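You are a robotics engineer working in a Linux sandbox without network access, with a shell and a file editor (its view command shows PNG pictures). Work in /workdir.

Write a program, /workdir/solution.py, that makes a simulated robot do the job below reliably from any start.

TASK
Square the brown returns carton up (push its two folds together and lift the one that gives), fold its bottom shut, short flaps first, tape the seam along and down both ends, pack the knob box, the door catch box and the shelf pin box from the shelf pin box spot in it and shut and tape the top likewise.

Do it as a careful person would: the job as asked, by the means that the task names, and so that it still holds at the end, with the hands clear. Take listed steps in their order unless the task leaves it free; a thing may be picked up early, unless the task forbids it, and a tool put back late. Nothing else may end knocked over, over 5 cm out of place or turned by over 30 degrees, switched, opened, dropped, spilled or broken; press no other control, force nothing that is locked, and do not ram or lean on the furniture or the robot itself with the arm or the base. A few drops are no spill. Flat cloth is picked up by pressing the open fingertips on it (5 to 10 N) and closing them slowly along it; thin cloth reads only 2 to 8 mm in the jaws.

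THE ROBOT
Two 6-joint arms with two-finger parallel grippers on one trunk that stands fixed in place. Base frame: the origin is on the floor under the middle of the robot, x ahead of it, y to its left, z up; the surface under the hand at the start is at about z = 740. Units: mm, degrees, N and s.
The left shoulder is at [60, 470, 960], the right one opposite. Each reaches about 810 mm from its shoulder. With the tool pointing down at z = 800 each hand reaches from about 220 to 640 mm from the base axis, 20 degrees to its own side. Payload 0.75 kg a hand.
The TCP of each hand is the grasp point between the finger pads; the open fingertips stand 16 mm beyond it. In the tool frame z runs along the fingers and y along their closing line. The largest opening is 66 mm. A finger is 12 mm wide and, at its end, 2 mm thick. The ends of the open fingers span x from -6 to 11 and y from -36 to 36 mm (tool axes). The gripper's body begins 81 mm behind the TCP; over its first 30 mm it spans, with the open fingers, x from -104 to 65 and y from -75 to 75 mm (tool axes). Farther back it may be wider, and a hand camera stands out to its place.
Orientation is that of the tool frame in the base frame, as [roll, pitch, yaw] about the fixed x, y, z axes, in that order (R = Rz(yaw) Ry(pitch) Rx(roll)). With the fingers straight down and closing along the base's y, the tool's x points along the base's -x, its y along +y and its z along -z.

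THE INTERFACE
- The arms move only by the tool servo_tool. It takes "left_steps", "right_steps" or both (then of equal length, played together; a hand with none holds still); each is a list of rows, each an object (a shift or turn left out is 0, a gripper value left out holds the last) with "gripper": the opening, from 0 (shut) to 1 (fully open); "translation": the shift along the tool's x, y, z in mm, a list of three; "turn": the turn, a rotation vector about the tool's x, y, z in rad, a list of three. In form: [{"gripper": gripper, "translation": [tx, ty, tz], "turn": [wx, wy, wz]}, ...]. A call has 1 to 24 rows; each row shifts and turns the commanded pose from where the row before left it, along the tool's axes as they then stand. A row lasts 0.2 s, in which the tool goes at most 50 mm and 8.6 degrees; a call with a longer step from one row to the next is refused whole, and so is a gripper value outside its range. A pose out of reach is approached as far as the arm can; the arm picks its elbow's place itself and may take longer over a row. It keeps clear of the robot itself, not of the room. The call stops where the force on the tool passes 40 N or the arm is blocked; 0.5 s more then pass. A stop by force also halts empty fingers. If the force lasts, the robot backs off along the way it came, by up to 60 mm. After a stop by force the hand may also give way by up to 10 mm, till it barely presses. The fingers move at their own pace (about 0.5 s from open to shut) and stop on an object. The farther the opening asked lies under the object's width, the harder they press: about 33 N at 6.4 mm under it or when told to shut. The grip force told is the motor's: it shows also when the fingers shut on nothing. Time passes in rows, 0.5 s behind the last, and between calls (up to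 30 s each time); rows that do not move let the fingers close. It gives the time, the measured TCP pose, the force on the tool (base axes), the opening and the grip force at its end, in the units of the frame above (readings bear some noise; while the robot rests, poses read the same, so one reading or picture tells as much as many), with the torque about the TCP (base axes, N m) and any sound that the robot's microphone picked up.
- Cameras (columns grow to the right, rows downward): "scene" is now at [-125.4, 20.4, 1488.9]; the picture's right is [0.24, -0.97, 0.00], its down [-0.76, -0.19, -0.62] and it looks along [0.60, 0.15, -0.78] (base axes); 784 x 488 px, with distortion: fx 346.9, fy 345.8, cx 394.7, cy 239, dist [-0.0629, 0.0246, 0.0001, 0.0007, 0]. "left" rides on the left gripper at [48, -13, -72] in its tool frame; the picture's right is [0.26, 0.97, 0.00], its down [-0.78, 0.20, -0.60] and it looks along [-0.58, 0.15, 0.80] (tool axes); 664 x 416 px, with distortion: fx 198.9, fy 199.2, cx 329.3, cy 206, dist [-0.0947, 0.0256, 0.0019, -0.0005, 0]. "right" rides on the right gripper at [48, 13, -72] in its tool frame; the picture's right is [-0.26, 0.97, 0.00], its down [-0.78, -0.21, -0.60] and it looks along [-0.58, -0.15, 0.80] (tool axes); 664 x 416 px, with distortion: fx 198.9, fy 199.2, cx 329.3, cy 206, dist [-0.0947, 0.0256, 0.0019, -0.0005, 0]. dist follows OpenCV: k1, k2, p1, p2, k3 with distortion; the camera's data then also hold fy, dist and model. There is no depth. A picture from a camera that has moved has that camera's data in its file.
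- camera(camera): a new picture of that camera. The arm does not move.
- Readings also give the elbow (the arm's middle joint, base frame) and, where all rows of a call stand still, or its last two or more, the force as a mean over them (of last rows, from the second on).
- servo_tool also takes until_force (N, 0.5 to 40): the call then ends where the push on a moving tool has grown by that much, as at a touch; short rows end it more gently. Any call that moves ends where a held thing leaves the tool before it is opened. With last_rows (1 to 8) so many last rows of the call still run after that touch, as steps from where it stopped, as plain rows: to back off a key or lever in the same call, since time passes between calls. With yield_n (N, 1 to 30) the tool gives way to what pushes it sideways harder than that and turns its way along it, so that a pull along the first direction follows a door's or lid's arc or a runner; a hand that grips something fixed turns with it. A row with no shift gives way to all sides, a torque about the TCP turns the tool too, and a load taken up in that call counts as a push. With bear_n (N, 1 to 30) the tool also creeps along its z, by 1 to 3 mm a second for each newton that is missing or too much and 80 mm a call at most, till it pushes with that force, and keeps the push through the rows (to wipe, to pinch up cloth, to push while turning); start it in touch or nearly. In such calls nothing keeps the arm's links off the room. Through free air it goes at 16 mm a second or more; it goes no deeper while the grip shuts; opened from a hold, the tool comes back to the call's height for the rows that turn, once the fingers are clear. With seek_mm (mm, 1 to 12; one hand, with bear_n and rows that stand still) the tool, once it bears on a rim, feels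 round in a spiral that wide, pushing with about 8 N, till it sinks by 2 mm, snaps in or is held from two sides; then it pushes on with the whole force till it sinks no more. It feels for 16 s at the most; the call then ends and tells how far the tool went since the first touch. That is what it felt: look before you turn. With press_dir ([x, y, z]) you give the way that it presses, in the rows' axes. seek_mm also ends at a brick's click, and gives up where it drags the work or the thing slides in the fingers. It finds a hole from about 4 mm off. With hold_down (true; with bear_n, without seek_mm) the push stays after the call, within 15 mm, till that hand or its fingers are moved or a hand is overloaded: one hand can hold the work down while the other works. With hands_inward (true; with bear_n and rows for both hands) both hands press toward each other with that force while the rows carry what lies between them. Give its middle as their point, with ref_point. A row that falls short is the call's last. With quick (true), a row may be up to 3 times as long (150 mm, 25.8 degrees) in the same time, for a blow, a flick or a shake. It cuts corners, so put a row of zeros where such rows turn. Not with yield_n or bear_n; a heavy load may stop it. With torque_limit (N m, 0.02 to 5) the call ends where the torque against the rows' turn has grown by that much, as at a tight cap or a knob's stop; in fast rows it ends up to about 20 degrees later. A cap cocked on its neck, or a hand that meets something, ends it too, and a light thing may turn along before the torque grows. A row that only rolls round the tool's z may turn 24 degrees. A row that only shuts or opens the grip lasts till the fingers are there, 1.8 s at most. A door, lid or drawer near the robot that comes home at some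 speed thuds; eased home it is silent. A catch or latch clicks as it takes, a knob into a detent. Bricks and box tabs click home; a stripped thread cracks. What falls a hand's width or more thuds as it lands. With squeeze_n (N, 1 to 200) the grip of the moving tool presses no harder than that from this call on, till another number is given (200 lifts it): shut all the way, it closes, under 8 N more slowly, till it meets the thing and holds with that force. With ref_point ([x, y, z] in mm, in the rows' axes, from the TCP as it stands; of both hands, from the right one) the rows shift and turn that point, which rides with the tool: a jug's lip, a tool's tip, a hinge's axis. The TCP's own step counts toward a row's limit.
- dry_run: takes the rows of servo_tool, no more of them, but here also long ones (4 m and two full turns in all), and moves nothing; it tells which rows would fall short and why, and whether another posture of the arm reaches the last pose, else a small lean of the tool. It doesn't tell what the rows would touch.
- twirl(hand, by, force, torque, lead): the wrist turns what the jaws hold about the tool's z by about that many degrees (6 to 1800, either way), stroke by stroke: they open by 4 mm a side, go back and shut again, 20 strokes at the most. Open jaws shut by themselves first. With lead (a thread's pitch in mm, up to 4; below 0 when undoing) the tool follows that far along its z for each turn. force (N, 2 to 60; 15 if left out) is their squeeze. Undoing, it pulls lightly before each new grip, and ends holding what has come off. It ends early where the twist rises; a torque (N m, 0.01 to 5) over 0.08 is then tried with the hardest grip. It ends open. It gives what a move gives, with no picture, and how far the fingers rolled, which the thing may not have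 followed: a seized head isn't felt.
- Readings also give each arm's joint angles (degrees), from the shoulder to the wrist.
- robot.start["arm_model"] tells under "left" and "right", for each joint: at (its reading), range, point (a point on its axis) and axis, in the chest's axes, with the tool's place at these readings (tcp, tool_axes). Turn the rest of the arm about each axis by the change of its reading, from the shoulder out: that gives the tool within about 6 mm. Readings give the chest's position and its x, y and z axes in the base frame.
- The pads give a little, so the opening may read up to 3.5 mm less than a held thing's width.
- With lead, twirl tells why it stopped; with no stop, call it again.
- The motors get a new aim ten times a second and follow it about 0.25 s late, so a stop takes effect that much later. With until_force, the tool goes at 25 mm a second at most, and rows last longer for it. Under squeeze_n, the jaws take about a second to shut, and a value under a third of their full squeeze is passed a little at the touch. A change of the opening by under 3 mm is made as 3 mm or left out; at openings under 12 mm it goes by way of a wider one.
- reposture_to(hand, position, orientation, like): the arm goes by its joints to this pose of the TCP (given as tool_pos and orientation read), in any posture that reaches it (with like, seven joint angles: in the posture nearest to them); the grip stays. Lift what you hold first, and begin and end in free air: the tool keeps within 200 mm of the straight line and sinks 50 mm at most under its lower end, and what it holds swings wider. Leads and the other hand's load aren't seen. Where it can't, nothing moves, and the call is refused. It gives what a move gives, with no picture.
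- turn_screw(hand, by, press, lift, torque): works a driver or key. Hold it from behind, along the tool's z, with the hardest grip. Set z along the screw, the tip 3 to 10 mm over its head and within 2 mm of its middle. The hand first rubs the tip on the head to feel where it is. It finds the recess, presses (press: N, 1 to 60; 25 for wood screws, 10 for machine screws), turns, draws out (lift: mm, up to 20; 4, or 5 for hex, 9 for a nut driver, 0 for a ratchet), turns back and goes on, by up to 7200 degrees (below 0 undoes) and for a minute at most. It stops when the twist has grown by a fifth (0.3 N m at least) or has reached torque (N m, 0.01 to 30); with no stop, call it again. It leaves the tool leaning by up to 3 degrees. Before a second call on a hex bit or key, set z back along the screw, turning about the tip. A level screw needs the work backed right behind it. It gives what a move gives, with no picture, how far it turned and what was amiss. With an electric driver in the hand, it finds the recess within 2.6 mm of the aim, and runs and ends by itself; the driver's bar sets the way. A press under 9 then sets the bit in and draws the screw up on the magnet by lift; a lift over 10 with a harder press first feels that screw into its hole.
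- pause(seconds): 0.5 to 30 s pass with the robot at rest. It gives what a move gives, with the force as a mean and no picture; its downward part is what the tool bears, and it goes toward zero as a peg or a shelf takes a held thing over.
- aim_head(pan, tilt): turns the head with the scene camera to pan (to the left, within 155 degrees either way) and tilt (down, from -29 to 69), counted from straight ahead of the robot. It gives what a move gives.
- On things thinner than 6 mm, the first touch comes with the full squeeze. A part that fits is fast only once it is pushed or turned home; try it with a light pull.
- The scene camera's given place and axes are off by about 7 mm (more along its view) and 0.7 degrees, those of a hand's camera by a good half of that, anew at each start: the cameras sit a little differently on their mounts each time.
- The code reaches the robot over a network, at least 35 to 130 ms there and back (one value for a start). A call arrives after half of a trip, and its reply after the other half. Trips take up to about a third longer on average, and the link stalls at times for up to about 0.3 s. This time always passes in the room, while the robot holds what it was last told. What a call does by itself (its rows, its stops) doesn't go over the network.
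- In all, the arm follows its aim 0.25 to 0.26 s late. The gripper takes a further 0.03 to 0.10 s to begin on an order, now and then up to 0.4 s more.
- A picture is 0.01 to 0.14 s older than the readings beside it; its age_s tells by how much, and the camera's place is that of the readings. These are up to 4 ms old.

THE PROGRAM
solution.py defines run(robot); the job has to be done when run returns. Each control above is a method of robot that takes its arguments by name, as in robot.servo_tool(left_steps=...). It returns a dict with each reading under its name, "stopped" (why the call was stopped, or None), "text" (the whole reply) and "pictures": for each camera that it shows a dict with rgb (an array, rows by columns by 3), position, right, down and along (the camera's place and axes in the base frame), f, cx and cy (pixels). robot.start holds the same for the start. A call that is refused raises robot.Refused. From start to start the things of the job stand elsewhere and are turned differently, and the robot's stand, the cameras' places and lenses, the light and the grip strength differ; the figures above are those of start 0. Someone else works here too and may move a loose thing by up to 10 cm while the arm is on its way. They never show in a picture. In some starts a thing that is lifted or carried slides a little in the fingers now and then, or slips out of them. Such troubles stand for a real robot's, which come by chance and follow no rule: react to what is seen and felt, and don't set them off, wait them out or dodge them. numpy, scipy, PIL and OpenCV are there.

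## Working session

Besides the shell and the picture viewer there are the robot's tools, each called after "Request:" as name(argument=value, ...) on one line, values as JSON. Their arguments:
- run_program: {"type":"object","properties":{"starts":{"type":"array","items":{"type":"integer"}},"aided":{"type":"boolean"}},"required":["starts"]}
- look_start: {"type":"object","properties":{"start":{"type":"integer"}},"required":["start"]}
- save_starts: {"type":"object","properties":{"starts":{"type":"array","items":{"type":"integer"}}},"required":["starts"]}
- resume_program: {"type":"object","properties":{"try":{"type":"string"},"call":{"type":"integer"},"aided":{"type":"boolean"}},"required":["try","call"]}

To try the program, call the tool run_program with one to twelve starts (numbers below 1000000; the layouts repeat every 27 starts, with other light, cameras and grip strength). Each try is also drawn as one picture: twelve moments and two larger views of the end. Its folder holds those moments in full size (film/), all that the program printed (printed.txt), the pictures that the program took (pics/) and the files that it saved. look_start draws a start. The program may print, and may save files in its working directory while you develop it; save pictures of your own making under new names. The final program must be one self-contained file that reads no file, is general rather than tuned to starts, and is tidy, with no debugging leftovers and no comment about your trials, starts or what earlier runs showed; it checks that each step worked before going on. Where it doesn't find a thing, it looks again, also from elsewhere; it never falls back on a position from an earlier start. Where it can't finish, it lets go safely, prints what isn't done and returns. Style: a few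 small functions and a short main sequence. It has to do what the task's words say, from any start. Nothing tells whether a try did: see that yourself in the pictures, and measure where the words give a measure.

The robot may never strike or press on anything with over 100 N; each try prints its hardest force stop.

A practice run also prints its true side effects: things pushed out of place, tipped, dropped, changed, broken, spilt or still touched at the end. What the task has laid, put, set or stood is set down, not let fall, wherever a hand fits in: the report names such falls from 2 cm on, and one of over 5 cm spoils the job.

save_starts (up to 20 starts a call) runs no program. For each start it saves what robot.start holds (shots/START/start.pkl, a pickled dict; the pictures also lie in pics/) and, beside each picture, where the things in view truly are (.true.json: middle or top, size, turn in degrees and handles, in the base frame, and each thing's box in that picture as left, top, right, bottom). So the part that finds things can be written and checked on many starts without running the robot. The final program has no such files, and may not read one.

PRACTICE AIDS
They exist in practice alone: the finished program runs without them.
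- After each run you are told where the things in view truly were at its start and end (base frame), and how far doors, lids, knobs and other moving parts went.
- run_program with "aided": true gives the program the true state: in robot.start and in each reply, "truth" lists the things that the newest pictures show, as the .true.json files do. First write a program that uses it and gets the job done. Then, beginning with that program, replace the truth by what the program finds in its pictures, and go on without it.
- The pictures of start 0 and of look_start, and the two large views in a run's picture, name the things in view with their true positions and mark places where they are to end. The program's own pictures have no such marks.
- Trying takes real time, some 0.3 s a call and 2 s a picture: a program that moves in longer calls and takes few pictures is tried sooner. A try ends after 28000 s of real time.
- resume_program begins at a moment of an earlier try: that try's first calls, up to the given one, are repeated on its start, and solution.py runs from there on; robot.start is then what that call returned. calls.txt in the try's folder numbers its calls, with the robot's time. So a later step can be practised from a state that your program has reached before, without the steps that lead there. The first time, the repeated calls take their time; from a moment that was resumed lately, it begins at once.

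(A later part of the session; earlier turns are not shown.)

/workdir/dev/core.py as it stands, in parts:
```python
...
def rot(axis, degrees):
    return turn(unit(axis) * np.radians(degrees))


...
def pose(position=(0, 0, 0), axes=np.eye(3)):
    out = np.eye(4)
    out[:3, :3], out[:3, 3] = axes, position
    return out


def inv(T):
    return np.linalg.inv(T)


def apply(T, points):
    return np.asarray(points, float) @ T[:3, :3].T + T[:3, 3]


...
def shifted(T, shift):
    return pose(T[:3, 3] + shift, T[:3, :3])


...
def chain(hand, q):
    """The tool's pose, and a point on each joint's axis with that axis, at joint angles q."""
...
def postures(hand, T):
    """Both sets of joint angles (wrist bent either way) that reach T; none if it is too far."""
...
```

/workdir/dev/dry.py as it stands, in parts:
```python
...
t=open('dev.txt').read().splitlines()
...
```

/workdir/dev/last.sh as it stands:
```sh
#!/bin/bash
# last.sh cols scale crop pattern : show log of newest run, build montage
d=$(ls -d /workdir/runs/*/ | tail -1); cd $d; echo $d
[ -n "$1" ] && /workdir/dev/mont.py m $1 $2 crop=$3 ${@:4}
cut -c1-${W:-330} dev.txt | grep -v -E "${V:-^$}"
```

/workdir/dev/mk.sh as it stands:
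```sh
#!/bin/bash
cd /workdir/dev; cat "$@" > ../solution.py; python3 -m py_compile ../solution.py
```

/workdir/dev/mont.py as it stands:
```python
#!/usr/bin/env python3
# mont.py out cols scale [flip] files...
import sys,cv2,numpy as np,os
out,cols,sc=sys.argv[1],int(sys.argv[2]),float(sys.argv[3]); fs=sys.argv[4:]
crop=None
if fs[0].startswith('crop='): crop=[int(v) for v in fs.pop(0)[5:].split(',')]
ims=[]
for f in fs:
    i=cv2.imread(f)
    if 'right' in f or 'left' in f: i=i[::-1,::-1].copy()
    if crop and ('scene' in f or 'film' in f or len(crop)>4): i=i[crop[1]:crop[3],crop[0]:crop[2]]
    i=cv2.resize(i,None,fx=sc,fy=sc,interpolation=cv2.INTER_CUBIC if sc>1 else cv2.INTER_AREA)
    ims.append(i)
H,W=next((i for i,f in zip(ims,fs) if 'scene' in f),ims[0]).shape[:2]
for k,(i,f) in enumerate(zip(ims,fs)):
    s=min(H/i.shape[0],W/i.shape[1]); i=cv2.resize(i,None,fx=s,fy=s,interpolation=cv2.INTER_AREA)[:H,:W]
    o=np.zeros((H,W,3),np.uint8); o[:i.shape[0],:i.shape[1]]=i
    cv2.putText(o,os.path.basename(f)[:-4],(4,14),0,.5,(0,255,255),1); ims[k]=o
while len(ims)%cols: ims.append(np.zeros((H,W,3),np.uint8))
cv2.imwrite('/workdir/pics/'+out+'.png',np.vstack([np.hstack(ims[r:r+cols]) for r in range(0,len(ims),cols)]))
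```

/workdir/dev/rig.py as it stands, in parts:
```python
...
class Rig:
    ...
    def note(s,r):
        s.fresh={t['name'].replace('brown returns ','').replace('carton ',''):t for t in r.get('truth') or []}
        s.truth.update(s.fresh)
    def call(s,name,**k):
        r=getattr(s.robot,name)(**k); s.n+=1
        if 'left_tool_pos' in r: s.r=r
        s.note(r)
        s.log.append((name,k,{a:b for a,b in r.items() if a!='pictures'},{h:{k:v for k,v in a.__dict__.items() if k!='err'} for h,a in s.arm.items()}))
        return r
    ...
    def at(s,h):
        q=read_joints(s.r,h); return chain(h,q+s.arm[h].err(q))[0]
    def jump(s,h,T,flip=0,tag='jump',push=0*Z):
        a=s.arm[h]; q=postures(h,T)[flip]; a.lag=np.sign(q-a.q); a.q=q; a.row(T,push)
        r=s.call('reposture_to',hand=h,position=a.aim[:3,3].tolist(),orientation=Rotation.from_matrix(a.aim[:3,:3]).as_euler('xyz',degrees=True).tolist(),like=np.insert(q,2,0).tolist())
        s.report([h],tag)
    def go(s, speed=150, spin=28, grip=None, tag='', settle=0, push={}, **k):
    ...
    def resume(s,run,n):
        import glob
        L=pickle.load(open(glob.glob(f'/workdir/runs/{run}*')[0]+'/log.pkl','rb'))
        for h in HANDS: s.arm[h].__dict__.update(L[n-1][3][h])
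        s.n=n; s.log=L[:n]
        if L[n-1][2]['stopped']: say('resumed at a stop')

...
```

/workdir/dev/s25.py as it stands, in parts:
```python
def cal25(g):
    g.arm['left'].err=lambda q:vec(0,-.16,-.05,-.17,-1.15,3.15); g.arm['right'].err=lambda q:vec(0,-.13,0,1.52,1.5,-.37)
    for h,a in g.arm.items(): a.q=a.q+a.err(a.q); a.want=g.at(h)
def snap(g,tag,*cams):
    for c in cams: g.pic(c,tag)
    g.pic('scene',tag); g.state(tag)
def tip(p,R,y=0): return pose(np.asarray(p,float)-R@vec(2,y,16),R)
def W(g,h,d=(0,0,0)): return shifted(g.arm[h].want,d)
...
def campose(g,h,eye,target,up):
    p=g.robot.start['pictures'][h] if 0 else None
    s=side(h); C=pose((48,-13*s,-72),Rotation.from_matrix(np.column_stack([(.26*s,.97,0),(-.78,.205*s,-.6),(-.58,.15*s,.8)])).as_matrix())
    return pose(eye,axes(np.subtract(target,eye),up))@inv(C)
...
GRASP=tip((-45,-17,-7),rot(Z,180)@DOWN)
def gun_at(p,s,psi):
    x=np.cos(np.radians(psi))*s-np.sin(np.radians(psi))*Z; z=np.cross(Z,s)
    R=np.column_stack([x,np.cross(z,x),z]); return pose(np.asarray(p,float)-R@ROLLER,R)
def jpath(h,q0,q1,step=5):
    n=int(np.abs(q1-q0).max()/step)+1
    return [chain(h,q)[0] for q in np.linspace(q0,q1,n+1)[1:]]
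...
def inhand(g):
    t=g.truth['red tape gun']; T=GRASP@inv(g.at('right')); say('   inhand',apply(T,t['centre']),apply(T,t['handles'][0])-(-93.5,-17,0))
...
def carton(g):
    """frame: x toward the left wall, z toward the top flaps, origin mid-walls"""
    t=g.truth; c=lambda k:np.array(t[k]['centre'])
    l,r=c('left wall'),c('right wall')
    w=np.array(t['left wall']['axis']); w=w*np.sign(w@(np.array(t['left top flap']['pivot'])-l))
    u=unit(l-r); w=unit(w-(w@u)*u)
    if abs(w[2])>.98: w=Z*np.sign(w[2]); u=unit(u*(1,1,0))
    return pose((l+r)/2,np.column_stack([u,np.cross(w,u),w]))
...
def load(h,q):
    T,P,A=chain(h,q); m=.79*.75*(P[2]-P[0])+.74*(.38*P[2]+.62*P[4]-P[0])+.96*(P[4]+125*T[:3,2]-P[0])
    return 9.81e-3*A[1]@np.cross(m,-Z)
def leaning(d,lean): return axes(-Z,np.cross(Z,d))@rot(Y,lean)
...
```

View /workdir/pics/m.png

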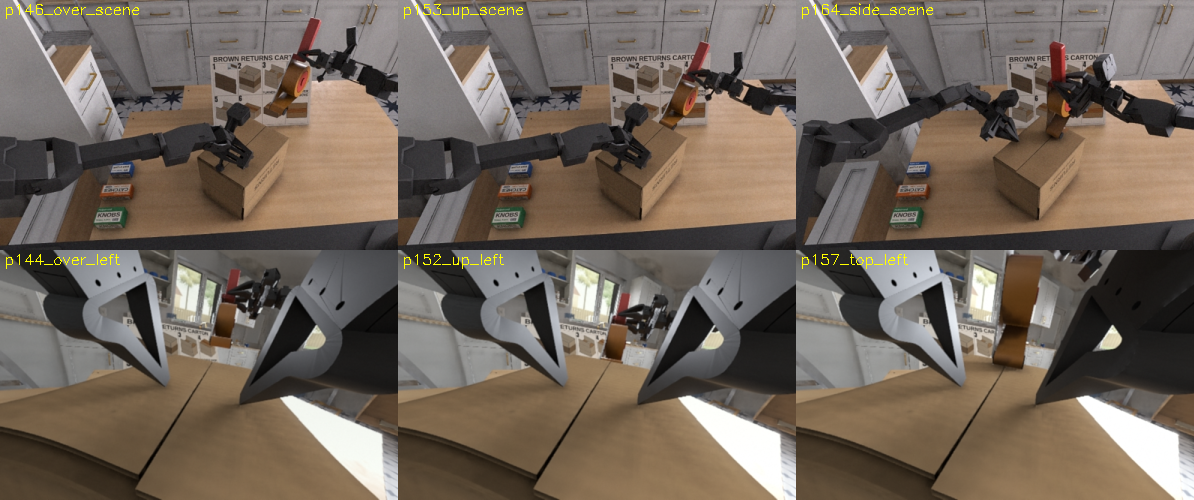

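```bash
cd /workdir/dev; cat >> s25.py <<'E'
def stepper(g,cams=('left',)):
    C=carton(g); s,v=C[:3,:2].T; top=C[:3,3]+53*Z
    def step(tag,a,z,psi,fs,fz,pic=1,lat=0,yaw=0,speed=40,**k):
        FIX=np.eye(4) if type(g.robot).__name__=='Fake' else pose(np.clip(-apply(GRASP@inv(g.seen_at),g.truth['red tape gun']['handles'][0])+(-93.5,-17,0),-12,12))
        r=g.go(right=gun_at(top+a*s+z*Z+lat*v,rot(Z,yaw)@s,psi)@FIX@GRASP,speed=speed,push={'right':fs*s+fz*Z},tag=tag,**k)
        if pic: snap(g,tag,*cams)
        if r['stopped']: raise Exception('stop')
        return r.get('heard')
    return step
E
python3 - <<'E'
s=open('rig.py').read()
s=s.replace("        s.truth.update(s.fresh)\n","        s.truth.update(s.fresh)\n        if 'red tape gun' in s.fresh: s.seen_at=s.at('right')\n")
open('rig.py','w').write(s)
import pickle
L=pickle.load(open('../runs/035_start25/log.pkl','rb'))
for n in range(143,158):
    l=L[n-1]; print(n,l[0],[ {k:v for k,v in t.items() if k not in('name','box')} for t in l[2].get('truth') or [] if 'gun' in t['name']][:1])
E
cat > e22.py <<'E'
def main(g):
    cal25(g); g.resume('035',164); g.gun=1
    for l in g.log[-30:]: g.note(l[2])
    snap(g,'s'); step=stepper(g); g.call('aim_head',pan=3,tilt=50)
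    step('a',40,13,112,3,-1,0)
    step('b',115,13,130,3,-1)
    step('c',136,12,150,3,2,0)
    step('d',138,-10,160,-2,1,0)
    step('e',136,-60,160,-6,0)
    for psi in (150,140,130,120): step(f'f{psi}',136+max(0,135-psi)*.4,-60,psi,-5,0)
    step('g',145,-80,120,0,0)
    step('h',185,-70,130,0,2.5)
    step('i',185,70,130,0,2.5,speed=100)
E
./mk.sh core.py rig.py s25.py e22.py; ./dry.py 035 164 v
```

```text
143 servo_tool [{'centre': [613.0, -276.0, 1066.0], 'size': [307.0, 125.0, 58.0], 'yaw': 139.0, 'tilt': 90, 'foot_top_z': [902.0, 1231.0], 'handles': [[638.0, -296.0, 1156.0]]}]
144 camera [{'centre': [613.0, -275.0, 1066.0], 'size': [307.0, 125.0, 58.0], 'yaw': 139.0, 'tilt': 90, 'foot_top_z': [902.0, 1230.0], 'handles': [[638.0, -296.0, 1156.0]]}]
145 camera [{'centre': [613.0, -275.0, 1066.0], 'size': [307.0, 125.0, 58.0], 'yaw': 139.0, 'tilt': 89, 'foot_top_z': [902.0, 1230.0], 'handles': [[637.0, -296.0, 1155.0]]}]
146 camera [{'centre': [613.0, -275.0, 1066.0], 'size': [307.0, 125.0, 58.0], 'yaw': 139.0, 'tilt': 89, 'foot_top_z': [901.0, 1230.0], 'handles': [[637.0, -296.0, 1155.0]]}]
147 servo_tool [{'centre': [617.0, -274.0, 939.0], 'size': [307.0, 125.0, 58.0], 'yaw': 138.0, 'tilt': 90, 'foot_top_z': [786.0, 1092.0], 'handles': [[657.0, -310.0, 1018.0]]}]
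148 servo_tool [{'centre': [603.0, -258.0, 932.0], 'size': [307.0, 125.0, 58.0], 'yaw': 139.0, 'tilt': 90, 'foot_top_z': [777.0, 1088.0], 'handles': [[641.0, -291.0, 1013.0]]}]
149 camera [{'centre': [603.0, -258.0, 932.0], 'size': [307.0, 125.0, 58.0], 'yaw': 139.0, 'tilt': 90, 'foot_top_z': [777.0, 1088.0], 'handles': [[641.0, -291.0, 1013.0]]}]
150 camera [{'centre': [603.0, -258.0, 932.0], 'size': [307.0, 125.0, 58.0], 'yaw': 139.0, 'tilt': 90, 'foot_top_z': [777.0, 1088.0], 'handles': [[641.0, -291.0, 1013.0]]}]
151 servo_tool [{'centre': [601.0, -253.0, 998.0], 'size': [307.0, 125.0, 58.0], 'yaw': 140.0, 'tilt': 89, 'foot_top_z': [838.0, 1157.0], 'handles': [[635.0, -281.0, 1082.0]]}]
152 camera [{'centre': [601.0, -253.0, 998.0], 'size': [307.0, 125.0, 58.0], 'yaw': 140.0, 'tilt': 89, 'foot_top_z': [838.0, 1157.0], 'handles': [[635.0, -281.0, 1082.0]]}]
153 camera [{'centre': [601.0, -253.0, 998.0], 'size': [307.0, 125.0, 58.0], 'yaw': 140.0, 'tilt': 89, 'foot_top_z': [838.0, 1157.0], 'handles': [[635.0, -281.0, 1082.0]]}]
154 servo_tool [{'centre': [563.0, -221.0, 1062.0], 'size': [307.0, 125.0, 58.0], 'yaw': 141.0, 'tilt': 90, 'foot_top_z': [897.0, 1226.0], 'handles': [[569.0, -225.0, 1156.0]]}]
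155 servo_tool [{'centre': [506.0, -172.0, 1086.0], 'size': [307.0, 125.0, 58.0], 'yaw': -44.0, 'tilt': 90, 'foot_top_z': [927.0, 1245.0], 'handles': [[487.0, -154.0, 1178.0]]}]
156 servo_tool [{'centre': [470.0, -142.0, 1089.0], 'size': [307.0, 125.0, 58.0], 'yaw': -45.0, 'tilt': 89, 'foot_top_z': [926.0, 1251.0], 'handles': [[446.0, -118.0, 1178.0]]}]
157 camera [{'centre': [470.0, -142.0, 1089.0], 'size': [307.0, 125.0, 58.0], 'yaw': -45.0, 'tilt': 89, 'foot_top_z': [926.0, 1251.0], 'handles': [[445.0, -118.0, 1178.0]]}]
#167 a r p[ 333  -26 1122] q[ 64   0 117  30 -32 -50] L6.2
#168 b r p[ 233   60 1099] q[ 84  11 107  55 -45 -88] L7.3
#171 c r p[ 178  106 1062] q[  92   22   99   59  -53 -109] L8.2
#172 d r p[ 173  117 1011] q[  93   30   97   57  -57 -113] L8.7
#173 e r p[185 108 950] q[  92   36  100   54  -61 -105] L8.8
#176 f150 r p[198  95 997] q[ 90  28 103  53 -58 -97] L8.4
#179 f140 r p[ 215   79 1021] q[ 87  23 107  52 -56 -87] L8.0
#182 f130 r p[ 233   61 1040] q[ 85  19 110  50 -53 -77] L7.6
#185 f120 r p[ 252   43 1054] q[ 81  15 113  47 -51 -65] L7.3
#188 g r p[ 238   53 1016] q[ 83  20 113  45 -54 -63] L7.6
#191 h r p[ 186  103 1024] q[ 91  26 101  55 -56 -82] L8.4
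#194 i r p[ 184   96 1184] q[  91   13   89   74  -46 -110] L7.7
dry ok
```

Request:
resume_program(try="035_start25", call=164, aided=true)

```text
start 25: the program ran to its end; ended at 303 s after 32 calls; force stops 0; side effects: returns back bottom is still touched; returns gun is still touched; picture: runs/036_start25/film.png
truly, at the start (base frame, mm): knob box middle [308.0, 162.0, 759.0], turned 34.0 degrees; brown returns carton inside top [365.0, -105.0, 828.0], turned -90.0 degrees; door catch box middle [406.0, 102.0, 755.0], turned 98.0 degrees; shelf pin box middle [520.0, 120.0, 757.0], turned -81.0 degrees; brown returns carton back wall middle [410.0, -275.0, 752.0], turned to 178.0 degrees (shut 90.0, open 0.0); brown returns carton back bottom flap middle [316.0, -275.0, 752.0], turned to 0.0 degrees (shut 90.0, open 0.0); brown returns carton back top flap middle [504.0, -275.0, 752.0], turned to 0.0 degrees (shut 90.0, open 0.0); brown returns carton left wall middle [410.0, -70.0, 749.0], turned to 2.0 degrees (shut 90.0, open 0.0); brown returns carton front bottom flap middle [316.0, -105.0, 742.0], turned to 0.0 degrees (shut 90.0, open 0.0); brown returns carton front top flap middle [504.0, -105.0, 742.0], turned to 0.0 degrees (shut 90.0, open 0.0); brown returns carton left bottom flap middle [320.0, -70.0, 749.0], turned to 0.0 degrees (shut 90.0, open 0.0); brown returns carton left top flap middle [500.0, -70.0, 749.0], turned to 0.0 degrees (shut 90.0, open 0.0); red tape gun middle [420.0, -550.0, 769.0], turned 10.0 degrees; carton leaflet middle [780.0, -190.0, 873.0], turned -90.0 degrees
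truly, at the end (base frame, mm): brown returns carton middle [341.0, -144.0, 876.0], turned -42.0 degrees; knob box middle [282.0, 351.0, 759.0], turned -91.0 degrees; brown returns carton inside top [400.0, -80.0, 921.0], turned -42.0 degrees; door catch box middle [379.0, 355.0, 755.0], turned 90.0 degrees; shelf pin box middle [474.0, 357.0, 757.0], turned -90.0 degrees; brown returns carton back bottom flap middle [432.0, -50.0, 927.0], turned to 90.3 degrees (shut 90.0, open 0.0); red tape gun middle [220.0, 79.0, 1133.0], turned -44.0 degrees; brown returns carton back wall middle [461.0, -18.0, 876.0], turned to 91.4 degrees (shut 90.0, open 0.0); brown returns carton left bottom flap middle [342.0, -29.0, 923.0], turned to 90.4 degrees (shut 90.0, open 0.0); brown returns carton front bottom flap middle [370.0, -112.0, 927.0], turned to 90.2 degrees (shut 90.0, open 0.0); brown returns carton right bottom flap middle [460.0, -133.0, 923.0], turned to 90.9 degrees (shut 90.0, open 0.0); brown returns carton left wall middle [311.0, 1.0, 876.0], turned to 88.6 degrees (shut 90.0, open 0.0); brown returns carton back top flap middle [461.0, -18.0, 783.0], turned to 0.4 degrees (shut 90.0, open 0.0); brown returns carton left top flap middle [311.0, 1.0, 787.0], turned to 0.0 degrees (shut 90.0, open 0.0); brown returns carton front top flap middle [342.0, -143.0, 783.0], turned to 1.7 degrees (shut 90.0, open 0.0); carton leaflet middle [780.0, -190.0, 873.0], turned -90.0 degrees
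truly, parts that move: brown returns carton back wall turns from 90 (shut) to 0 (open) degrees: 178 at the start, 91.3 to 178 on the way, 91.4 at the end; brown returns carton back bottom flap turns from 90 (shut) to 0 (open) degrees: 0 at the start, 0 to 90.3 on the way, 90.3 at the end; brown returns carton back top flap turns from 90 (shut) to 0 (open) degrees: 0 at the start, 0 to 0.5 on the way, 0.4 at the end; brown returns carton left wall turns from 90 (shut) to 0 (open) degrees: 2 at the start, 2 to 88.7 on the way, 88.6 at the end; brown returns carton front bottom flap turns from 90 (shut) to 0 (open) degrees: 0 at the start, 0 to 90.3 on the way, 90.2 at the end; brown returns carton front top flap turns from 90 (shut) to 0 (open) degrees: 0 at the start, 0 to 1.7 on the way, 1.7 at the end; brown returns carton left bottom flap turns from 90 (shut) to 0 (open) degrees: 0 at the start, 0 to 90.5 on the way, 90.4 at the end; brown returns carton left top flap turns from 90 (shut) to 0 (open) degrees: 0 at the start, 0 to 0 on the way, 0 at the end
```

```bash
cd /workdir/dev; W=240 V='^   T [^i]' ./last.sh 4 1 240,100,560,400 'p*_[begi]_scene*' 'p*_f1*_scene*'
```

```text
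/workdir/runs/036_start25/
#167 t278.8 a r p[ 328  -23 1126] e[-4.4  4.1  0.6] a[-0.3 -0.3  0.6] F[-2 -7  0] g21.8 q[ 65   0 117  32 -32 -52] L6.2
    !! 167  {'heard': 'rip, rip, rip'}
#168 t282.8 b r p[ 227   61 1104] e[-7.4  1.9 -0.1] a[-0.5 -0.4  0.9] F[ 0 -8 -1] g21.8 q[ 84  11 106  56 -45 -88] L7.3
    !! 168  {'heard': 'rip, rip'}
#171 t285.7 c r p[ 173  107 1063] e[-6.9  1.3  1.4] a[0.7 1.2 0.8] F[  2 -10  -3] g21.8 q[  92   22   98   61  -53 -108] L8.2
#172 t287.7 d r p[ 167  118 1011] e[ 3.6 -1.7 -1.3] a[ 0.6  1.3 -0.5] F[  2 -10  -1] g21.8 q[  94   30   97   59  -57 -113] L8.7
#173 t289.6 e r p[168 115 959] e[ 3.4 -3.1 -5.5] a[ 0.6  2.3 -0.8] F[-2  5  1] g21.8 q[  94   36   98   56  -61 -105] L8.8
#176 t291.3 f150 r p[185 103 981] e[  5.   -3.  -11.3] a[-0.1  2.1 -0.7] F[ -2  12 -11] g21.8 q[ 91  31 102  55 -58 -96] L8.5
#179 t293.1 f140 r p[ 203   88 1004] e[  6.6  -2.5 -11.3] a[-0.2  1.5 -1.2] F[ -3  12 -10] g21.8 q[ 89  26 105  54 -56 -87] L8.2
#182 t294.8 f130 r p[ 218   73 1027] e[ 2.6 -1.  -7.6] a[ 0.1  1.6 -0.5] F[-4 12 -7] g21.8 q[ 87  21 108  51 -54 -77] L7.8
#185 t296.3 f120 r p[ 233   57 1046] e[-1.8  0.6 -2.7] a[0.9 1.6 0.1] F[-5 14 -5] g21.8 q[ 84  17 111  48 -51 -65] L7.5
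#188 t297.6 g r p[ 220   64 1028] e[-10.3   4.3   1.3] a[1.  0.5 1.4] F[-3  5  5] g21.8 q[ 85  20 111  46 -54 -62] L7.6
    !! 188  {'heard': 'snap'}
#191 t300.2 h r p[ 178  105 1023] e[-1.7 -0.6  1.3] a[0.9 1.  0. ] F[  1 -10  -1] g21.8 q[ 92  26 101  57 -56 -81] L8.4
#194 t302.6 i r p[ 176  106 1160] e[-2.9  1.6 -2.3] a[0.3 1.  0.6] F[ 0  1 -9] g21.8 q[  92   15   89   75  -46 -109] L7.9
   T i insid[400, -80, 921] (-42.0, None)  left [311, 1, 876] 88.6  back [461, -18, 876] 91.4  red t[220, 79, 1133] (-44.0, 89) [[169.0, 128.0, 1197.0]] bb=90 fb=90 lb=90 rb=91 bt=0 ft=2 lt=0
```

View /workdir/pics/m.png

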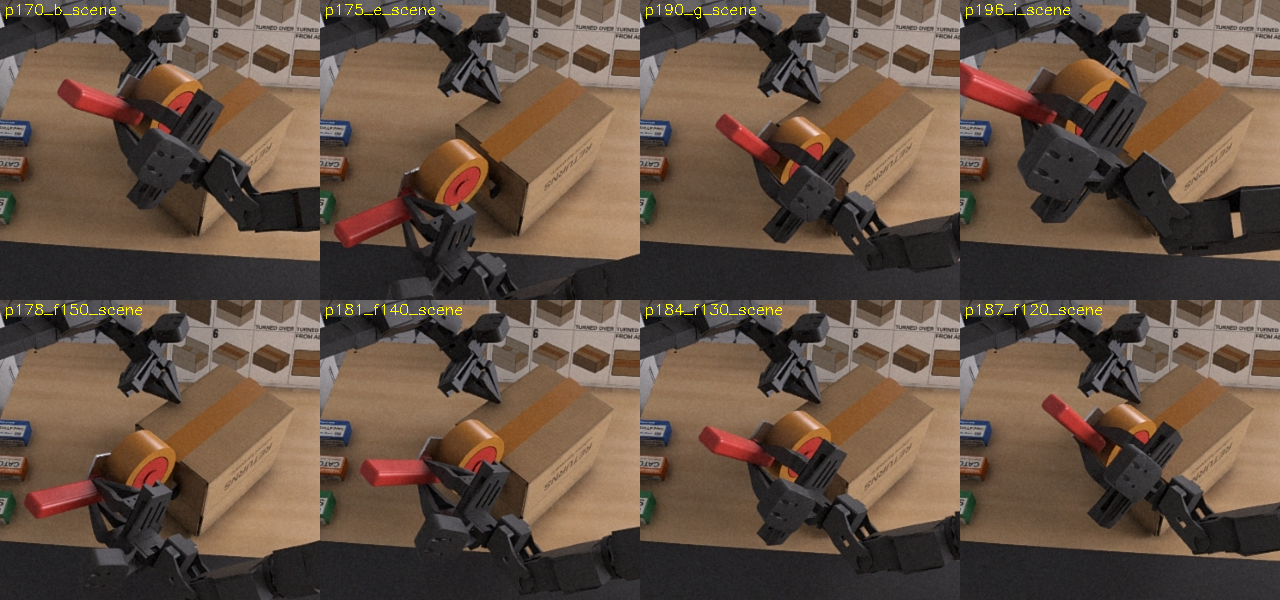

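```bash
cd /workdir/dev; cat >> s25.py <<'E'
def JP(h,*Q):
    Q=[np.array(q,float) for q in Q]; out=[]
    for a,b in zip(Q,Q[1:]): out+=[chain(h,b)[0]] if a[4]*b[4]<0 else jpath(h,a,b)
    return out
def put_gun(g,G):
    T=G@GRASP; P=G@pose((141,-62,-29)); R=[P@pose(axes=rot(X,a))@inv(P)@T for a in range(55,-1,-5)]
    up=postures('right',shifted(R[0],200*Z))[0]
    g.go(right=JP('right',g.arm['right'].q,(50,-10,100,0,-20,-10),(-10,-5,100,0,-20,100),(-10,-5,100,0,-3.5,100),(-10,-5,100,0,3.5,100),(-10,-5,100,0,20,100),(-10,0,100,60,20,120),(-25,10,90,75,70,130),up),spin=38,speed=220,tag='back'); inhand(g)
    g.go(right=shifted(R[0],5*Z),speed=100); g.go(right=R[1:],spin=20,push={'right':0*Z}); g.go(right=T,grip=1,settle=3); g.go(right=shifted(T,200*Z)); snap(g,'put')
E
cat > e23.py <<'E'
def main(g):
    cal25(g); g.resume('036',196); g.gun=1
    for l in g.log[-60:]: g.note(l[2])
    C=carton(g); s,v=C[:3,:2].T; c=C[:3,3]
    g.go(left=W(g,'left'),push={'left':0*Z}); g.go(left=[W(g,'left',(0,0,50)),W(g,'left',(-50,300,100))])
    g.call('aim_head',pan=-12,tilt=50)
    put_gun(g,pose((420,-550,769),rot(Z,10))@pose((1,2.5,0)))
    g.jump('right',campose(g,'right',c-230*s+120*Z,c-124*s,-v)); snap(g,'far','right')
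    g.jump('left',campose(g,'left',c+220*s+110*Z,c+124*s,Z)); snap(g,'near','left')
E
./mk.sh core.py rig.py s25.py e23.py; ./dry.py 036 196 v
```

```text
#197  l p[432  -2 934] q[ 40  43  59  42  69 -83] L9.9
#198  l p[ 377  298 1051] q[   7    1  100   41   89 -109] L5.4
#203 back r p[ 386 -624  996] q[-42  27  80  33 115 132] L7.5
#204  r p[ 386 -624  799] q[-42  47  88  29  92 117] L8.1
#205  r p[ 377 -572  782] q[-18  19 125  -2  34 153] L6.0
#206  r p[ 377 -572  782] q[-18  19 125  -2  34 153] L6.0
#207  r p[ 378 -572  987] q[-18  -4 109  -2  72 153] L5.0
#209 jump r p[ 534 -190  924] q[ 14  34  81  58  63 118] L8.9
#212 jump l p[280  27 912] q[64 28 78 -2 71  5] L8.4
dry ok
```

```bash
cd /workdir/dev; sed -i 's/c-230\*s+120\*Z/c-275*s+130*Z/; s/c+220\*s+110\*Z/c+260*s+120*Z/' e23.py; ./mk.sh core.py rig.py s25.py e23.py; ./dry.py 036 196
```

```text
dry ok
```

Request:
resume_program(try="036_start25", call=196, aided=true)

```text
start 25: the program ran to its end; ended at 343 s after 18 calls; force stops 0; side effects: none; picture: runs/037_start25/film.png
truly, at the start (base frame, mm): knob box middle [308.0, 162.0, 759.0], turned 34.0 degrees; brown returns carton inside top [365.0, -105.0, 828.0], turned -90.0 degrees; door catch box middle [406.0, 102.0, 755.0], turned 98.0 degrees; shelf pin box middle [520.0, 120.0, 757.0], turned -81.0 degrees; brown returns carton back wall middle [410.0, -275.0, 752.0], turned to 178.0 degrees (shut 90.0, open 0.0); brown returns carton back bottom flap middle [316.0, -275.0, 752.0], turned to 0.0 degrees (shut 90.0, open 0.0); brown returns carton back top flap middle [504.0, -275.0, 752.0], turned to 0.0 degrees (shut 90.0, open 0.0); brown returns carton left wall middle [410.0, -70.0, 749.0],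 turned to 2.0 degrees (shut 90.0, open 0.0); brown returns carton front bottom flap middle [316.0, -105.0, 742.0], turned to 0.0 degrees (shut 90.0, open 0.0); brown returns carton front top flap middle [504.0, -105.0, 742.0], turned to 0.0 degrees (shut 90.0, open 0.0); brown returns carton left bottom flap middle [320.0, -70.0, 749.0], turned to 0.0 degrees (shut 90.0, open 0.0); brown returns carton left top flap middle [500.0, -70.0, 749.0], turned to 0.0 degrees (shut 90.0, open 0.0); red tape gun middle [420.0, -550.0, 769.0], turned 10.0 degrees; carton leaflet middle [780.0, -190.0, 873.0], turned -90.0 degrees
truly, at the end (base frame, mm): brown returns carton middle [342.0, -144.0, 876.0], turned -42.0 degrees; knob box middle [282.0, 351.0, 759.0], turned -91.0 degrees; brown returns carton inside top [400.0, -80.0, 921.0], turned -42.0 degrees; door catch box middle [379.0, 355.0, 755.0], turned 90.0 degrees; shelf pin box middle [474.0, 357.0, 757.0], turned -90.0 degrees; brown returns carton left wall middle [311.0, 1.0, 876.0], turned to 88.6 degrees (shut 90.0, open 0.0); brown returns carton right wall middle [492.0, -163.0, 876.0], turned to 88.6 degrees (shut 90.0, open 0.0); brown returns carton left bottom flap middle [342.0, -29.0, 923.0], turned to 90.3 degrees (shut 90.0, open 0.0); brown returns carton right bottom flap middle [460.0, -133.0, 923.0], turned to 90.9 degrees (shut 90.0, open 0.0); brown returns carton left top flap middle [311.0, 1.0, 787.0], turned to 0.0 degrees (shut 90.0, open 0.0); brown returns carton right top flap middle [492.0, -163.0, 787.0], turned to 0.0 degrees (shut 90.0, open 0.0); brown returns carton front bottom flap middle [371.0, -112.0, 927.0], turned to 90.2 degrees (shut 90.0, open 0.0); brown returns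 carton back bottom flap middle [432.0, -50.0, 927.0], turned to 90.3 degrees (shut 90.0, open 0.0); brown returns carton back wall middle [461.0, -18.0, 876.0], turned to 91.4 degrees (shut 90.0, open 0.0); carton leaflet middle [780.0, -190.0, 873.0], turned -90.0 degrees; brown returns carton front top flap middle [342.0, -143.0, 783.0], turned to 1.5 degrees (shut 90.0, open 0.0)
truly, parts that move: brown returns carton back wall turns from 90 (shut) to 0 (open) degrees: 178 at the start, 91.4 to 178 on the way, 91.4 at the end; brown returns carton back bottom flap turns from 90 (shut) to 0 (open) degrees: 0 at the start, 0 to 90.3 on the way, 90.3 at the end; brown returns carton back top flap turns from 90 (shut) to 0 (open) degrees: 0 at the start, 0 to 0.8 on the way, 0.6 at the end; brown returns carton left wall turns from 90 (shut) to 0 (open) degrees: 2 at the start, 2 to 88.7 on the way, 88.6 at the end; brown returns carton front bottom flap turns from 90 (shut) to 0 (open) degrees: 0 at the start, 0 to 90.3 on the way, 90.2 at the end; brown returns carton front top flap turns from 90 (shut) to 0 (open) degrees: 0 at the start, 0 to 1.7 on the way, 1.5 at the end; brown returns carton left bottom flap turns from 90 (shut) to 0 (open) degrees: 0 at the start, 0 to 90.4 on the way, 90.3 at the end; brown returns carton left top flap turns from 90 (shut) to 0 (open) degrees: 0 at the start, 0 to 0 on the way, 0 at the end
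```

```bash
cd /workdir/dev; W=260 V='^   T [^n]' ./last.sh 3 1 120,20,560,400 'p*_far_right*' 'p*_near_*'
```

```text
/workdir/runs/037_start25/
#197 t303.5  l p[432  -5 948] e[ 0.6 -0.7  0.6] a[-0.4  0.4  0.4] F[-11  10   1] g0.0 q[ 40  42  58  43  69 -82] L9.9
#198 t306.7  l p[ 383  294 1047] e[ 1.6 -1.4 -0.1] a[-0.3 -0.2 -0.2] F[10 -2  1] g0.0 q[   8    3   99   42   89 -109] L5.6
#203 t327.6 back r p[ 389 -623  997] e[ 3.1 -1.4 -1.2] a[-0.3  0.9 -0.6] F[-8  8 -6] g21.8 q[-41  27  80  33 115 133] L7.5
   inhand [ 2.6 -4.4  9.1] [ 3.  -3.1  6.3]
#204 t330.1  r p[ 385 -622  802] e[-0.7 -0.4 -1.7] a[ 0.1  1.1 -0.4] F[-6  5 -1] g21.8 q[-42  46  88  29  92 118] L8.1
#205 t335.1  r p[ 375 -572  775] e[-1.7  0.4 -3.3] a[0.4 0.7 0.1] F[ 8 -4 -9] g21.8 q[-18  21 124  -1  34 152] L6.1
#206 t336.6  r p[ 377 -572  777] e[ 0.2  0.4 -0.8] a[0.  0.1 0.2] F[ 6 -2 -6] g66.1 q[-18  20 124  -2  34 152] L6.0
#207 t338.6  r p[ 377 -572  979] e[-0.1 -0.1  1.3] a[-0.  -0.1  0.4] F[ 1  0 -5] g66.1 q[-18  -3 109  -2  72 152] L5.1
#209 t340.7 jump r p[ 559 -217  950] e[-0.6  0.6  1.2] a[-0.  -0.4  0.4] F[-12  -3   0] g66.1 q[  9  39  71  60  74 123] L9.3
#212 t343.1 jump l p[256  50 936] e[ 0.6 -1.2  0.3] a[-0.   0.1  0. ] F[-4  8  0] g0.0 q[67 17 92 -6 61 10] L7.4
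   T near insid[400, -80, 921] (-42.0, None)  left [311, 1, 876] 88.6  right[492, -163, 876] 88.6  back [461, -18, 876] 91.4  bb=90 fb=90 lb=90 rb=91 ft=2 lt=0 rt=0
```

View /workdir/pics/m.png

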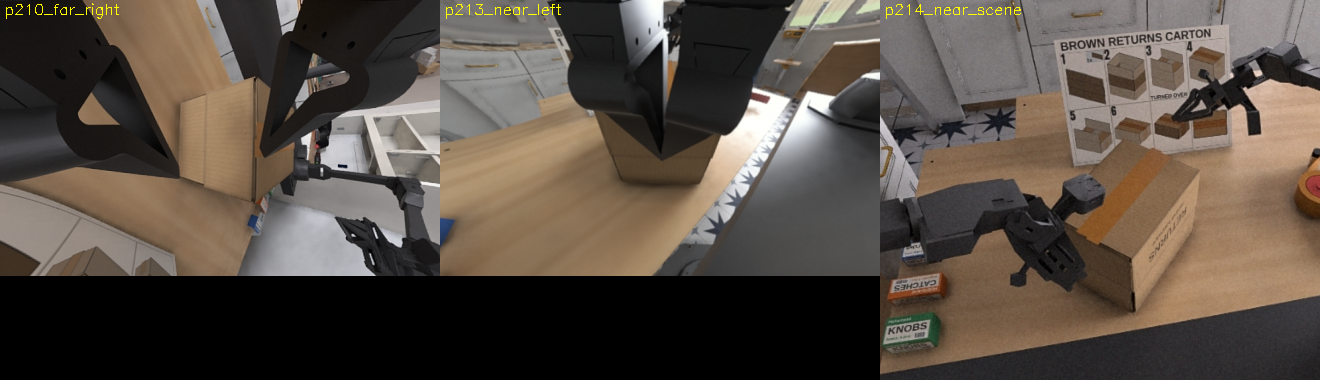

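```bash
cd /workdir/runs; python3 - <<'E'
import cv2,glob,numpy as np
def c(p,x,y,w=110):
    return cv2.resize(cv2.imread(glob.glob(p)[0])[y:y+w,x:x+w],(440,440),interpolation=cv2.INTER_CUBIC)
cv2.imwrite('../pics/m.png',np.hstack([c('036*/p175*',350,205),c('036*/p196*',350,205),c('037*/p208*',285,210)]))
E
```

```text
(no output)
```

View /workdir/pics/m.png

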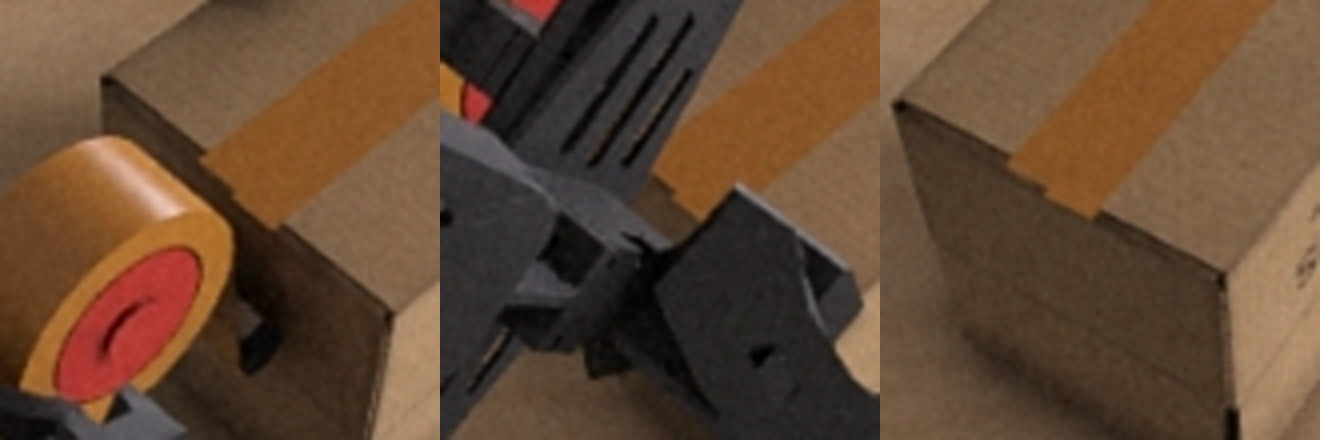

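```bash
cd /workdir/dev; cat > e24.py <<'E'
def main(g):
    cal25(g); g.resume('035',146); g.gun=1
    for l in g.log[-30:]: g.note(l[2])
    snap(g,'s'); step=stepper(g,()); C=carton(g); s,v=C[:3,:2].T; top=C[:3,3]+53*Z; c=C[:3,3]
    step('off',-152,-55,35,0,4,0)
    step('press',-136,-55,35,11,4,0,settle=2)
    step('up',-136,5,35,11,6,0,speed=25)
    step('edge',-131,16,60,5,4,0)
    step('on',-105,13,95,3,-1,0)
    step('top',-70,13,100,3,-2,0)
    g.go(left=W(g,'left'),push={'left':0*Z}); g.go(left=W(g,'left',25*s+50*Z),grip=0)
    L=tip(top+68*v+25*s+5*Z,leaning(-v-.45*s,-42))
    g.go(left=[W(g,'left',60*v),shifted(L,40*Z)],spin=35)
    g.go(left=L,speed=50); g.go(left=L,push={'left':-16*Z},settle=2); snap(g,'side')
    step('a',40,13,112,3,-2,0)
    step('b',115,13,130,3,-2)
    step('c',134,10,150,0,0,0)
    step('d',136,-5,165,-9,1,0)
    step('e',136,-60,165,-10,0,speed=25)
    for psi in (150,140,130,120):
        if 'snap' in str(step(f'f{psi}',136+max(0,135-psi)*.4,-60,psi,-5,2,0)): break
    step('g',145,-60,psi,0,2,0)
    step('h',165,-60,psi,0,2.5,0)
    step('h',195,-60,psi,0,2.5,0)
    step('h',225,-60,psi,0,2.5)
    step('i',185,70,130,0,2.5,0,speed=100)
    g.go(left=W(g,'left'),push={'left':0*Z}); g.go(left=[W(g,'left',(0,0,50)),W(g,'left',(-50,300,100))],grip=1)
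    put_gun(g,pose((420,-550,769),rot(Z,10))@pose((1,2.5,0)))
    g.jump('right',campose(g,'right',c-275*s+130*Z,c-124*s,-v)); snap(g,'far','right')
E
./mk.sh core.py rig.py s25.py e24.py; ./dry.py 035 146 v | grep -E 'press|up|#.* e '
```

```text
#149 press r p[ 613 -268  970] q[  6  34 100 -56 -62  90] L8.7
#150 up r p[ 616 -268 1041] q[  6  26  98 -61 -57  98] L8.4
#165 e r p[186 110 935] q[  92   39   98   54  -63 -110] L8.9
```

Request:
resume_program(try="035_start25", call=146, aided=true)

```text
start 25: the program ran to its end; ended at 342 s after 44 calls; force stops 0; side effects: none; picture: runs/038_start25/film.png
truly, at the start (base frame, mm): knob box middle [308.0, 162.0, 759.0], turned 34.0 degrees; brown returns carton inside top [365.0, -105.0, 828.0], turned -90.0 degrees; door catch box middle [406.0, 102.0, 755.0], turned 98.0 degrees; shelf pin box middle [520.0, 120.0, 757.0], turned -81.0 degrees; brown returns carton back wall middle [410.0, -275.0, 752.0], turned to 178.0 degrees (shut 90.0, open 0.0); brown returns carton back bottom flap middle [316.0, -275.0, 752.0], turned to 0.0 degrees (shut 90.0, open 0.0); brown returns carton back top flap middle [504.0, -275.0, 752.0], turned to 0.0 degrees (shut 90.0, open 0.0); brown returns carton left wall middle [410.0, -70.0, 749.0], turned to 2.0 degrees (shut 90.0, open 0.0); brown returns carton front bottom flap middle [316.0, -105.0, 742.0], turned to 0.0 degrees (shut 90.0, open 0.0); brown returns carton front top flap middle [504.0, -105.0, 742.0], turned to 0.0 degrees (shut 90.0, open 0.0); brown returns carton left bottom flap middle [320.0, -70.0, 749.0], turned to 0.0 degrees (shut 90.0, open 0.0); brown returns carton left top flap middle [500.0, -70.0, 749.0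], turned to 0.0 degrees (shut 90.0, open 0.0); red tape gun middle [420.0, -550.0, 769.0], turned 10.0 degrees; carton leaflet middle [780.0, -190.0, 873.0], turned -90.0 degrees
truly, at the end (base frame, mm): brown returns carton middle [354.0, -148.0, 876.0], turned -44.0 degrees; knob box middle [282.0, 351.0, 759.0], turned -91.0 degrees; brown returns carton inside top [414.0, -85.0, 921.0], turned -44.0 degrees; door catch box middle [379.0, 355.0, 755.0], turned 90.0 degrees; shelf pin box middle [474.0, 357.0, 757.0], turned -90.0 degrees; brown returns carton right wall middle [503.0, -171.0, 876.0], turned to 88.7 degrees (shut 90.0, open 0.0); brown returns carton right bottom flap middle [473.0, -140.0, 923.0], turned to 90.9 degrees (shut 90.0, open 0.0); brown returns carton right top flap middle [503.0, -171.0, 787.0], turned to 0.0 degrees (shut 90.0, open 0.0); brown returns carton back bottom flap middle [447.0, -56.0, 927.0], turned to 90.3 degrees (shut 90.0, open 0.0); brown returns carton front bottom flap middle [384.0, -117.0, 927.0], turned to 90.2 degrees (shut 90.0, open 0.0); brown returns carton back wall middle [477.0, -25.0, 876.0], turned to 91.3 degrees (shut 90.0, open 0.0); carton leaflet middle [780.0, -190.0, 873.0], turned -90.0 degrees; brown returns carton back top flap middle [476.0, -25.0, 783.0], turned to 0.1 degrees (shut 90.0, open 0.0); brown returns carton front top flap middle [355.0, -147.0, 783.0], turned to 1.2 degrees (shut 90.0, open 0.0); brown returns carton left bottom flap middle [358.0, -33.0, 923.0], turned to 90.3 degrees (shut 90.0, open 0.0); brown returns carton left wall middle [327.0, -2.0, 876.0], turned to 88.7 degrees (shut 90.0, open 0.0)
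truly, parts that move: brown returns carton back wall turns from 90 (shut) to 0 (open) degrees: 178 at the start, 91.3 to 178 on the way, 91.3 at the end; brown returns carton back bottom flap turns from 90 (shut) to 0 (open) degrees: 0 at the start, 0 to 90.3 on the way, 90.3 at the end; brown returns carton back top flap turns from 90 (shut) to 0 (open) degrees: 0 at the start, 0 to 0.1 on the way, 0.1 at the end; brown returns carton left wall turns from 90 (shut) to 0 (open) degrees: 2 at the start, 2 to 88.7 on the way, 88.7 at the end; brown returns carton front bottom flap turns from 90 (shut) to 0 (open) degrees: 0 at the start, 0 to 90.3 on the way, 90.2 at the end; brown returns carton front top flap turns from 90 (shut) to 0 (open) degrees: 0 at the start, 0 to 2.2 on the way, 1.2 at the end; brown returns carton left bottom flap turns from 90 (shut) to 0 (open) degrees: 0 at the start, 0 to 90.5 on the way, 90.3 at the end; brown returns carton left top flap turns from 90 (shut) to 0 (open) degrees: 0 at the start, 0 to 0 on the way, 0 at the end
```

```bash
cd /workdir/dev; W=200 V='^   T [^f]|  l p' ./last.sh 3 1 160,20,560,400 'p*_far_*' 'p*_e_scene*'
```

```text
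/workdir/runs/038_start25/
#148 t253.6 off r p[ 635 -296  964] e[ 1.4 -1.5  4.1] a[-0.2 -0.8 -0.1] F[-10   0   0] g21.8 q[  3  36  97 -57 -61  91] L8.9
#149 t255.1 press r p[ 618 -276  953] e[-3.5  7.6 -2.6] a[-1.7 -1.8  1. ] F[ 16  -5 -10] g22.3 q[  6  36 101 -54 -61  86] L8.7
#150 t258.1 up r p[ 618 -269 1013] e[-5.3 15.3 -0.5] a[-2.2 -2.   2. ] F[  4  -4 -12] g22.9 q[  6  28  99 -59 -56  95] L8.5
    !! 150  {'heard': 'rip'}
#151 t261.0 edge r p[ 581 -241 1081] e[-4.3  9.8 -4.9] a[-0.5  0.1  1.6] F[10  1 -9] g22.3 q[ 11  16 104 -60 -49  78] L7.7
#152 t265.2 on r p[ 488 -162 1116] e[  3.2  -0.9 -11.9] a[-2.8 -0.8  0. ] F[14  1 -7] g22.6 q[ 28   2 115 -42 -33  28] L6.4
    !! 152  {'heard': 'rip'}
#153 t267.2 top r p[ 443 -123 1134] e[-2.6  4.3 -0.8] a[-0.4  0.4  0.5] F[ 9  4 -1] g21.8 q[ 38  -2 117 -26 -28  12] L6.0
    !! 153  {'heard': 'rip'}
#160 t279.5 a r p[ 327  -20 1129] e[-3.8  4.6  0.1] a[-0.4 -0.8  0.7] F[-2 -8  2] g21.8 q[ 66   0 116  33 -32 -53] L6.2
    !! 160  {'heard': 'rip, rip, rip'}
#161 t283.5 b r p[ 226   63 1106] e[-6.7  2.7 -0.5] a[-1.  -1.2  0.9] F[ 0 -9  2] g21.8 q[ 85  11 106  56 -45 -90] L7.3
    !! 161  {'heard': 'rip, rip'}
#163 t286.4 c r p[ 179  107 1054] e[-0.2  0.5 -5.5] a[ 0.   1.5 -0. ] F[  1 -10  -3] g21.8 q[  92   23   98   61  -53 -108] L8.3
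#164 t288.7 d r p[ 166  124 1002] e[ 8.2 -1.6 -0.3] a[ 2.   2.6 -1.2] F[-2 -5  0] g21.8 q[  94   32   95   59  -58 -116] L8.9
    !! 164  {'heard': 'rip'}
#165 t291.5 e r p[165 122 941] e[ 8.1 -3.6 -8.2] a[ 0.8  2.4 -1.3] F[-4  3  0] g22.0 q[  94   39   96   56  -62 -109] L9.0
    !! 165  {'heard': 'rip'}
#167 t293.5 f150 r p[187 106 982] e[  9.8  -2.4 -10.2] a[-0.2  1.  -1.6] F[ -1  10 -10] g22.0 q[ 91  32 100  55 -59 -98] L8.6
#168 t295.1 f140 r p[ 204   91 1006] e[ 9.9 -1.9 -9.1] a[-0.3  1.3 -1.5] F[ 1 11 -9] g22.0 q[ 89  26 104  54 -56 -88] L8.3
#169 t296.6 f130 r p[ 219   75 1029] e[ 6.8 -1.6 -6.3] a[-0.1  1.2 -1.2] F[-1 12 -8] g22.0 q[ 87  21 107  52 -54 -78] L7.9
#170 t298.0 f120 r p[ 236   59 1049] e[ 3.4 -0.5 -1.7] a[ 0.5  1.3 -0.6] F[-3 12 -5] g22.0 q[ 84  17 110  50 -51 -67] L7.5
#171 t299.0 g r p[ 231   60 1047] e[ 0.6 -0.5 -1.6] a[ 0.3  1.3 -0.1] F[ 0 -6  0] g22.0 q[ 84  17 110  50 -51 -67] L7.5
#172 t300.1 h r p[ 216   77 1047] e[ 0.9  1.6 -1.6] a[ 0.3  0.7 -0.1] F[ -1 -10  -2] g22.0 q[ 87  19 106  53 -52 -70] L7.8
#173 t301.5 h r p[ 193   96 1049] e[-0.   0.9 -0.3] a[0.7 0.7 0.2] F[  0 -10  -2] g22.0 q[ 90  22 102  56 -53 -73] L8.1
#174 t302.9 h r p[ 170  115 1049] e[-0.6  0.3  0.1] a[ 0.6  0.8 -0.1] F[  2 -10  -2] g22.0 q[ 93  25  96  61 -54 -78] L8.5
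    !! 174  {'heard': 'snap'}
#176 t304.7 i r p[ 178  112 1157] e[ 0.4  4.9 -5.2] a[-0.   1.1  0.1] F[-1  2 -9] g22.0 q[  92   17   87   76  -47 -110] L8.1
#182 t328.3 back r p[ 386 -623  997] e[ 0.5 -1.  -1.9] a[-0.4  0.7 -0.7] F[-7  8 -5] g21.8 q[-42  27  81  33 114 133] L7.5
   inhand [ 5.3 -3.8  9.2] [ 5.8 -2.7  5.4]
#183 t330.9  r p[ 385 -622  803] e[-0.9 -0.6 -0.4] a[-0.4  1.1 -0.6] F[-8  6 -1] g21.8 q[-42  46  88  29  92 118] L8.0
#184 t335.9  r p[ 376 -572  775] e[-1.5  0.7 -3.4] a[0.1 0.5 0. ] F[ 8 -3 -7] g21.8 q[-18  21 124  -2  34 153] L6.0
#185 t337.4  r p[ 376 -572  777] e[-0.8  0.3 -1.1] a[-0.1  0.   0. ] F[ 7 -3 -5] g65.8 q[-18  20 125  -2  34 153] L6.0
#186 t339.4  r p[ 380 -572  980] e[ 2.6 -0.1  1.5] a[-0.1 -0.2  0.2] F[ 1 -1 -5] g65.8 q[-18  -2 108  -2  72 152] L5.1
#188 t341.4 jump r p[ 560 -216  950] e[0.1 0.7 1.3] a[-0.  -0.2  0.2] F[-12  -3   1] g65.8 q[  9  39  71  60  74 124] L9.3
   T far insid[414, -85, 921] (-44.0, None)  left [327, -2, 876] 88.7  right[503, -171, 876] 88.7  back [477, -25, 876] 91.3  bb=90 fb=90 lb=90 rb=91 bt=0 ft=1 rt=0
```

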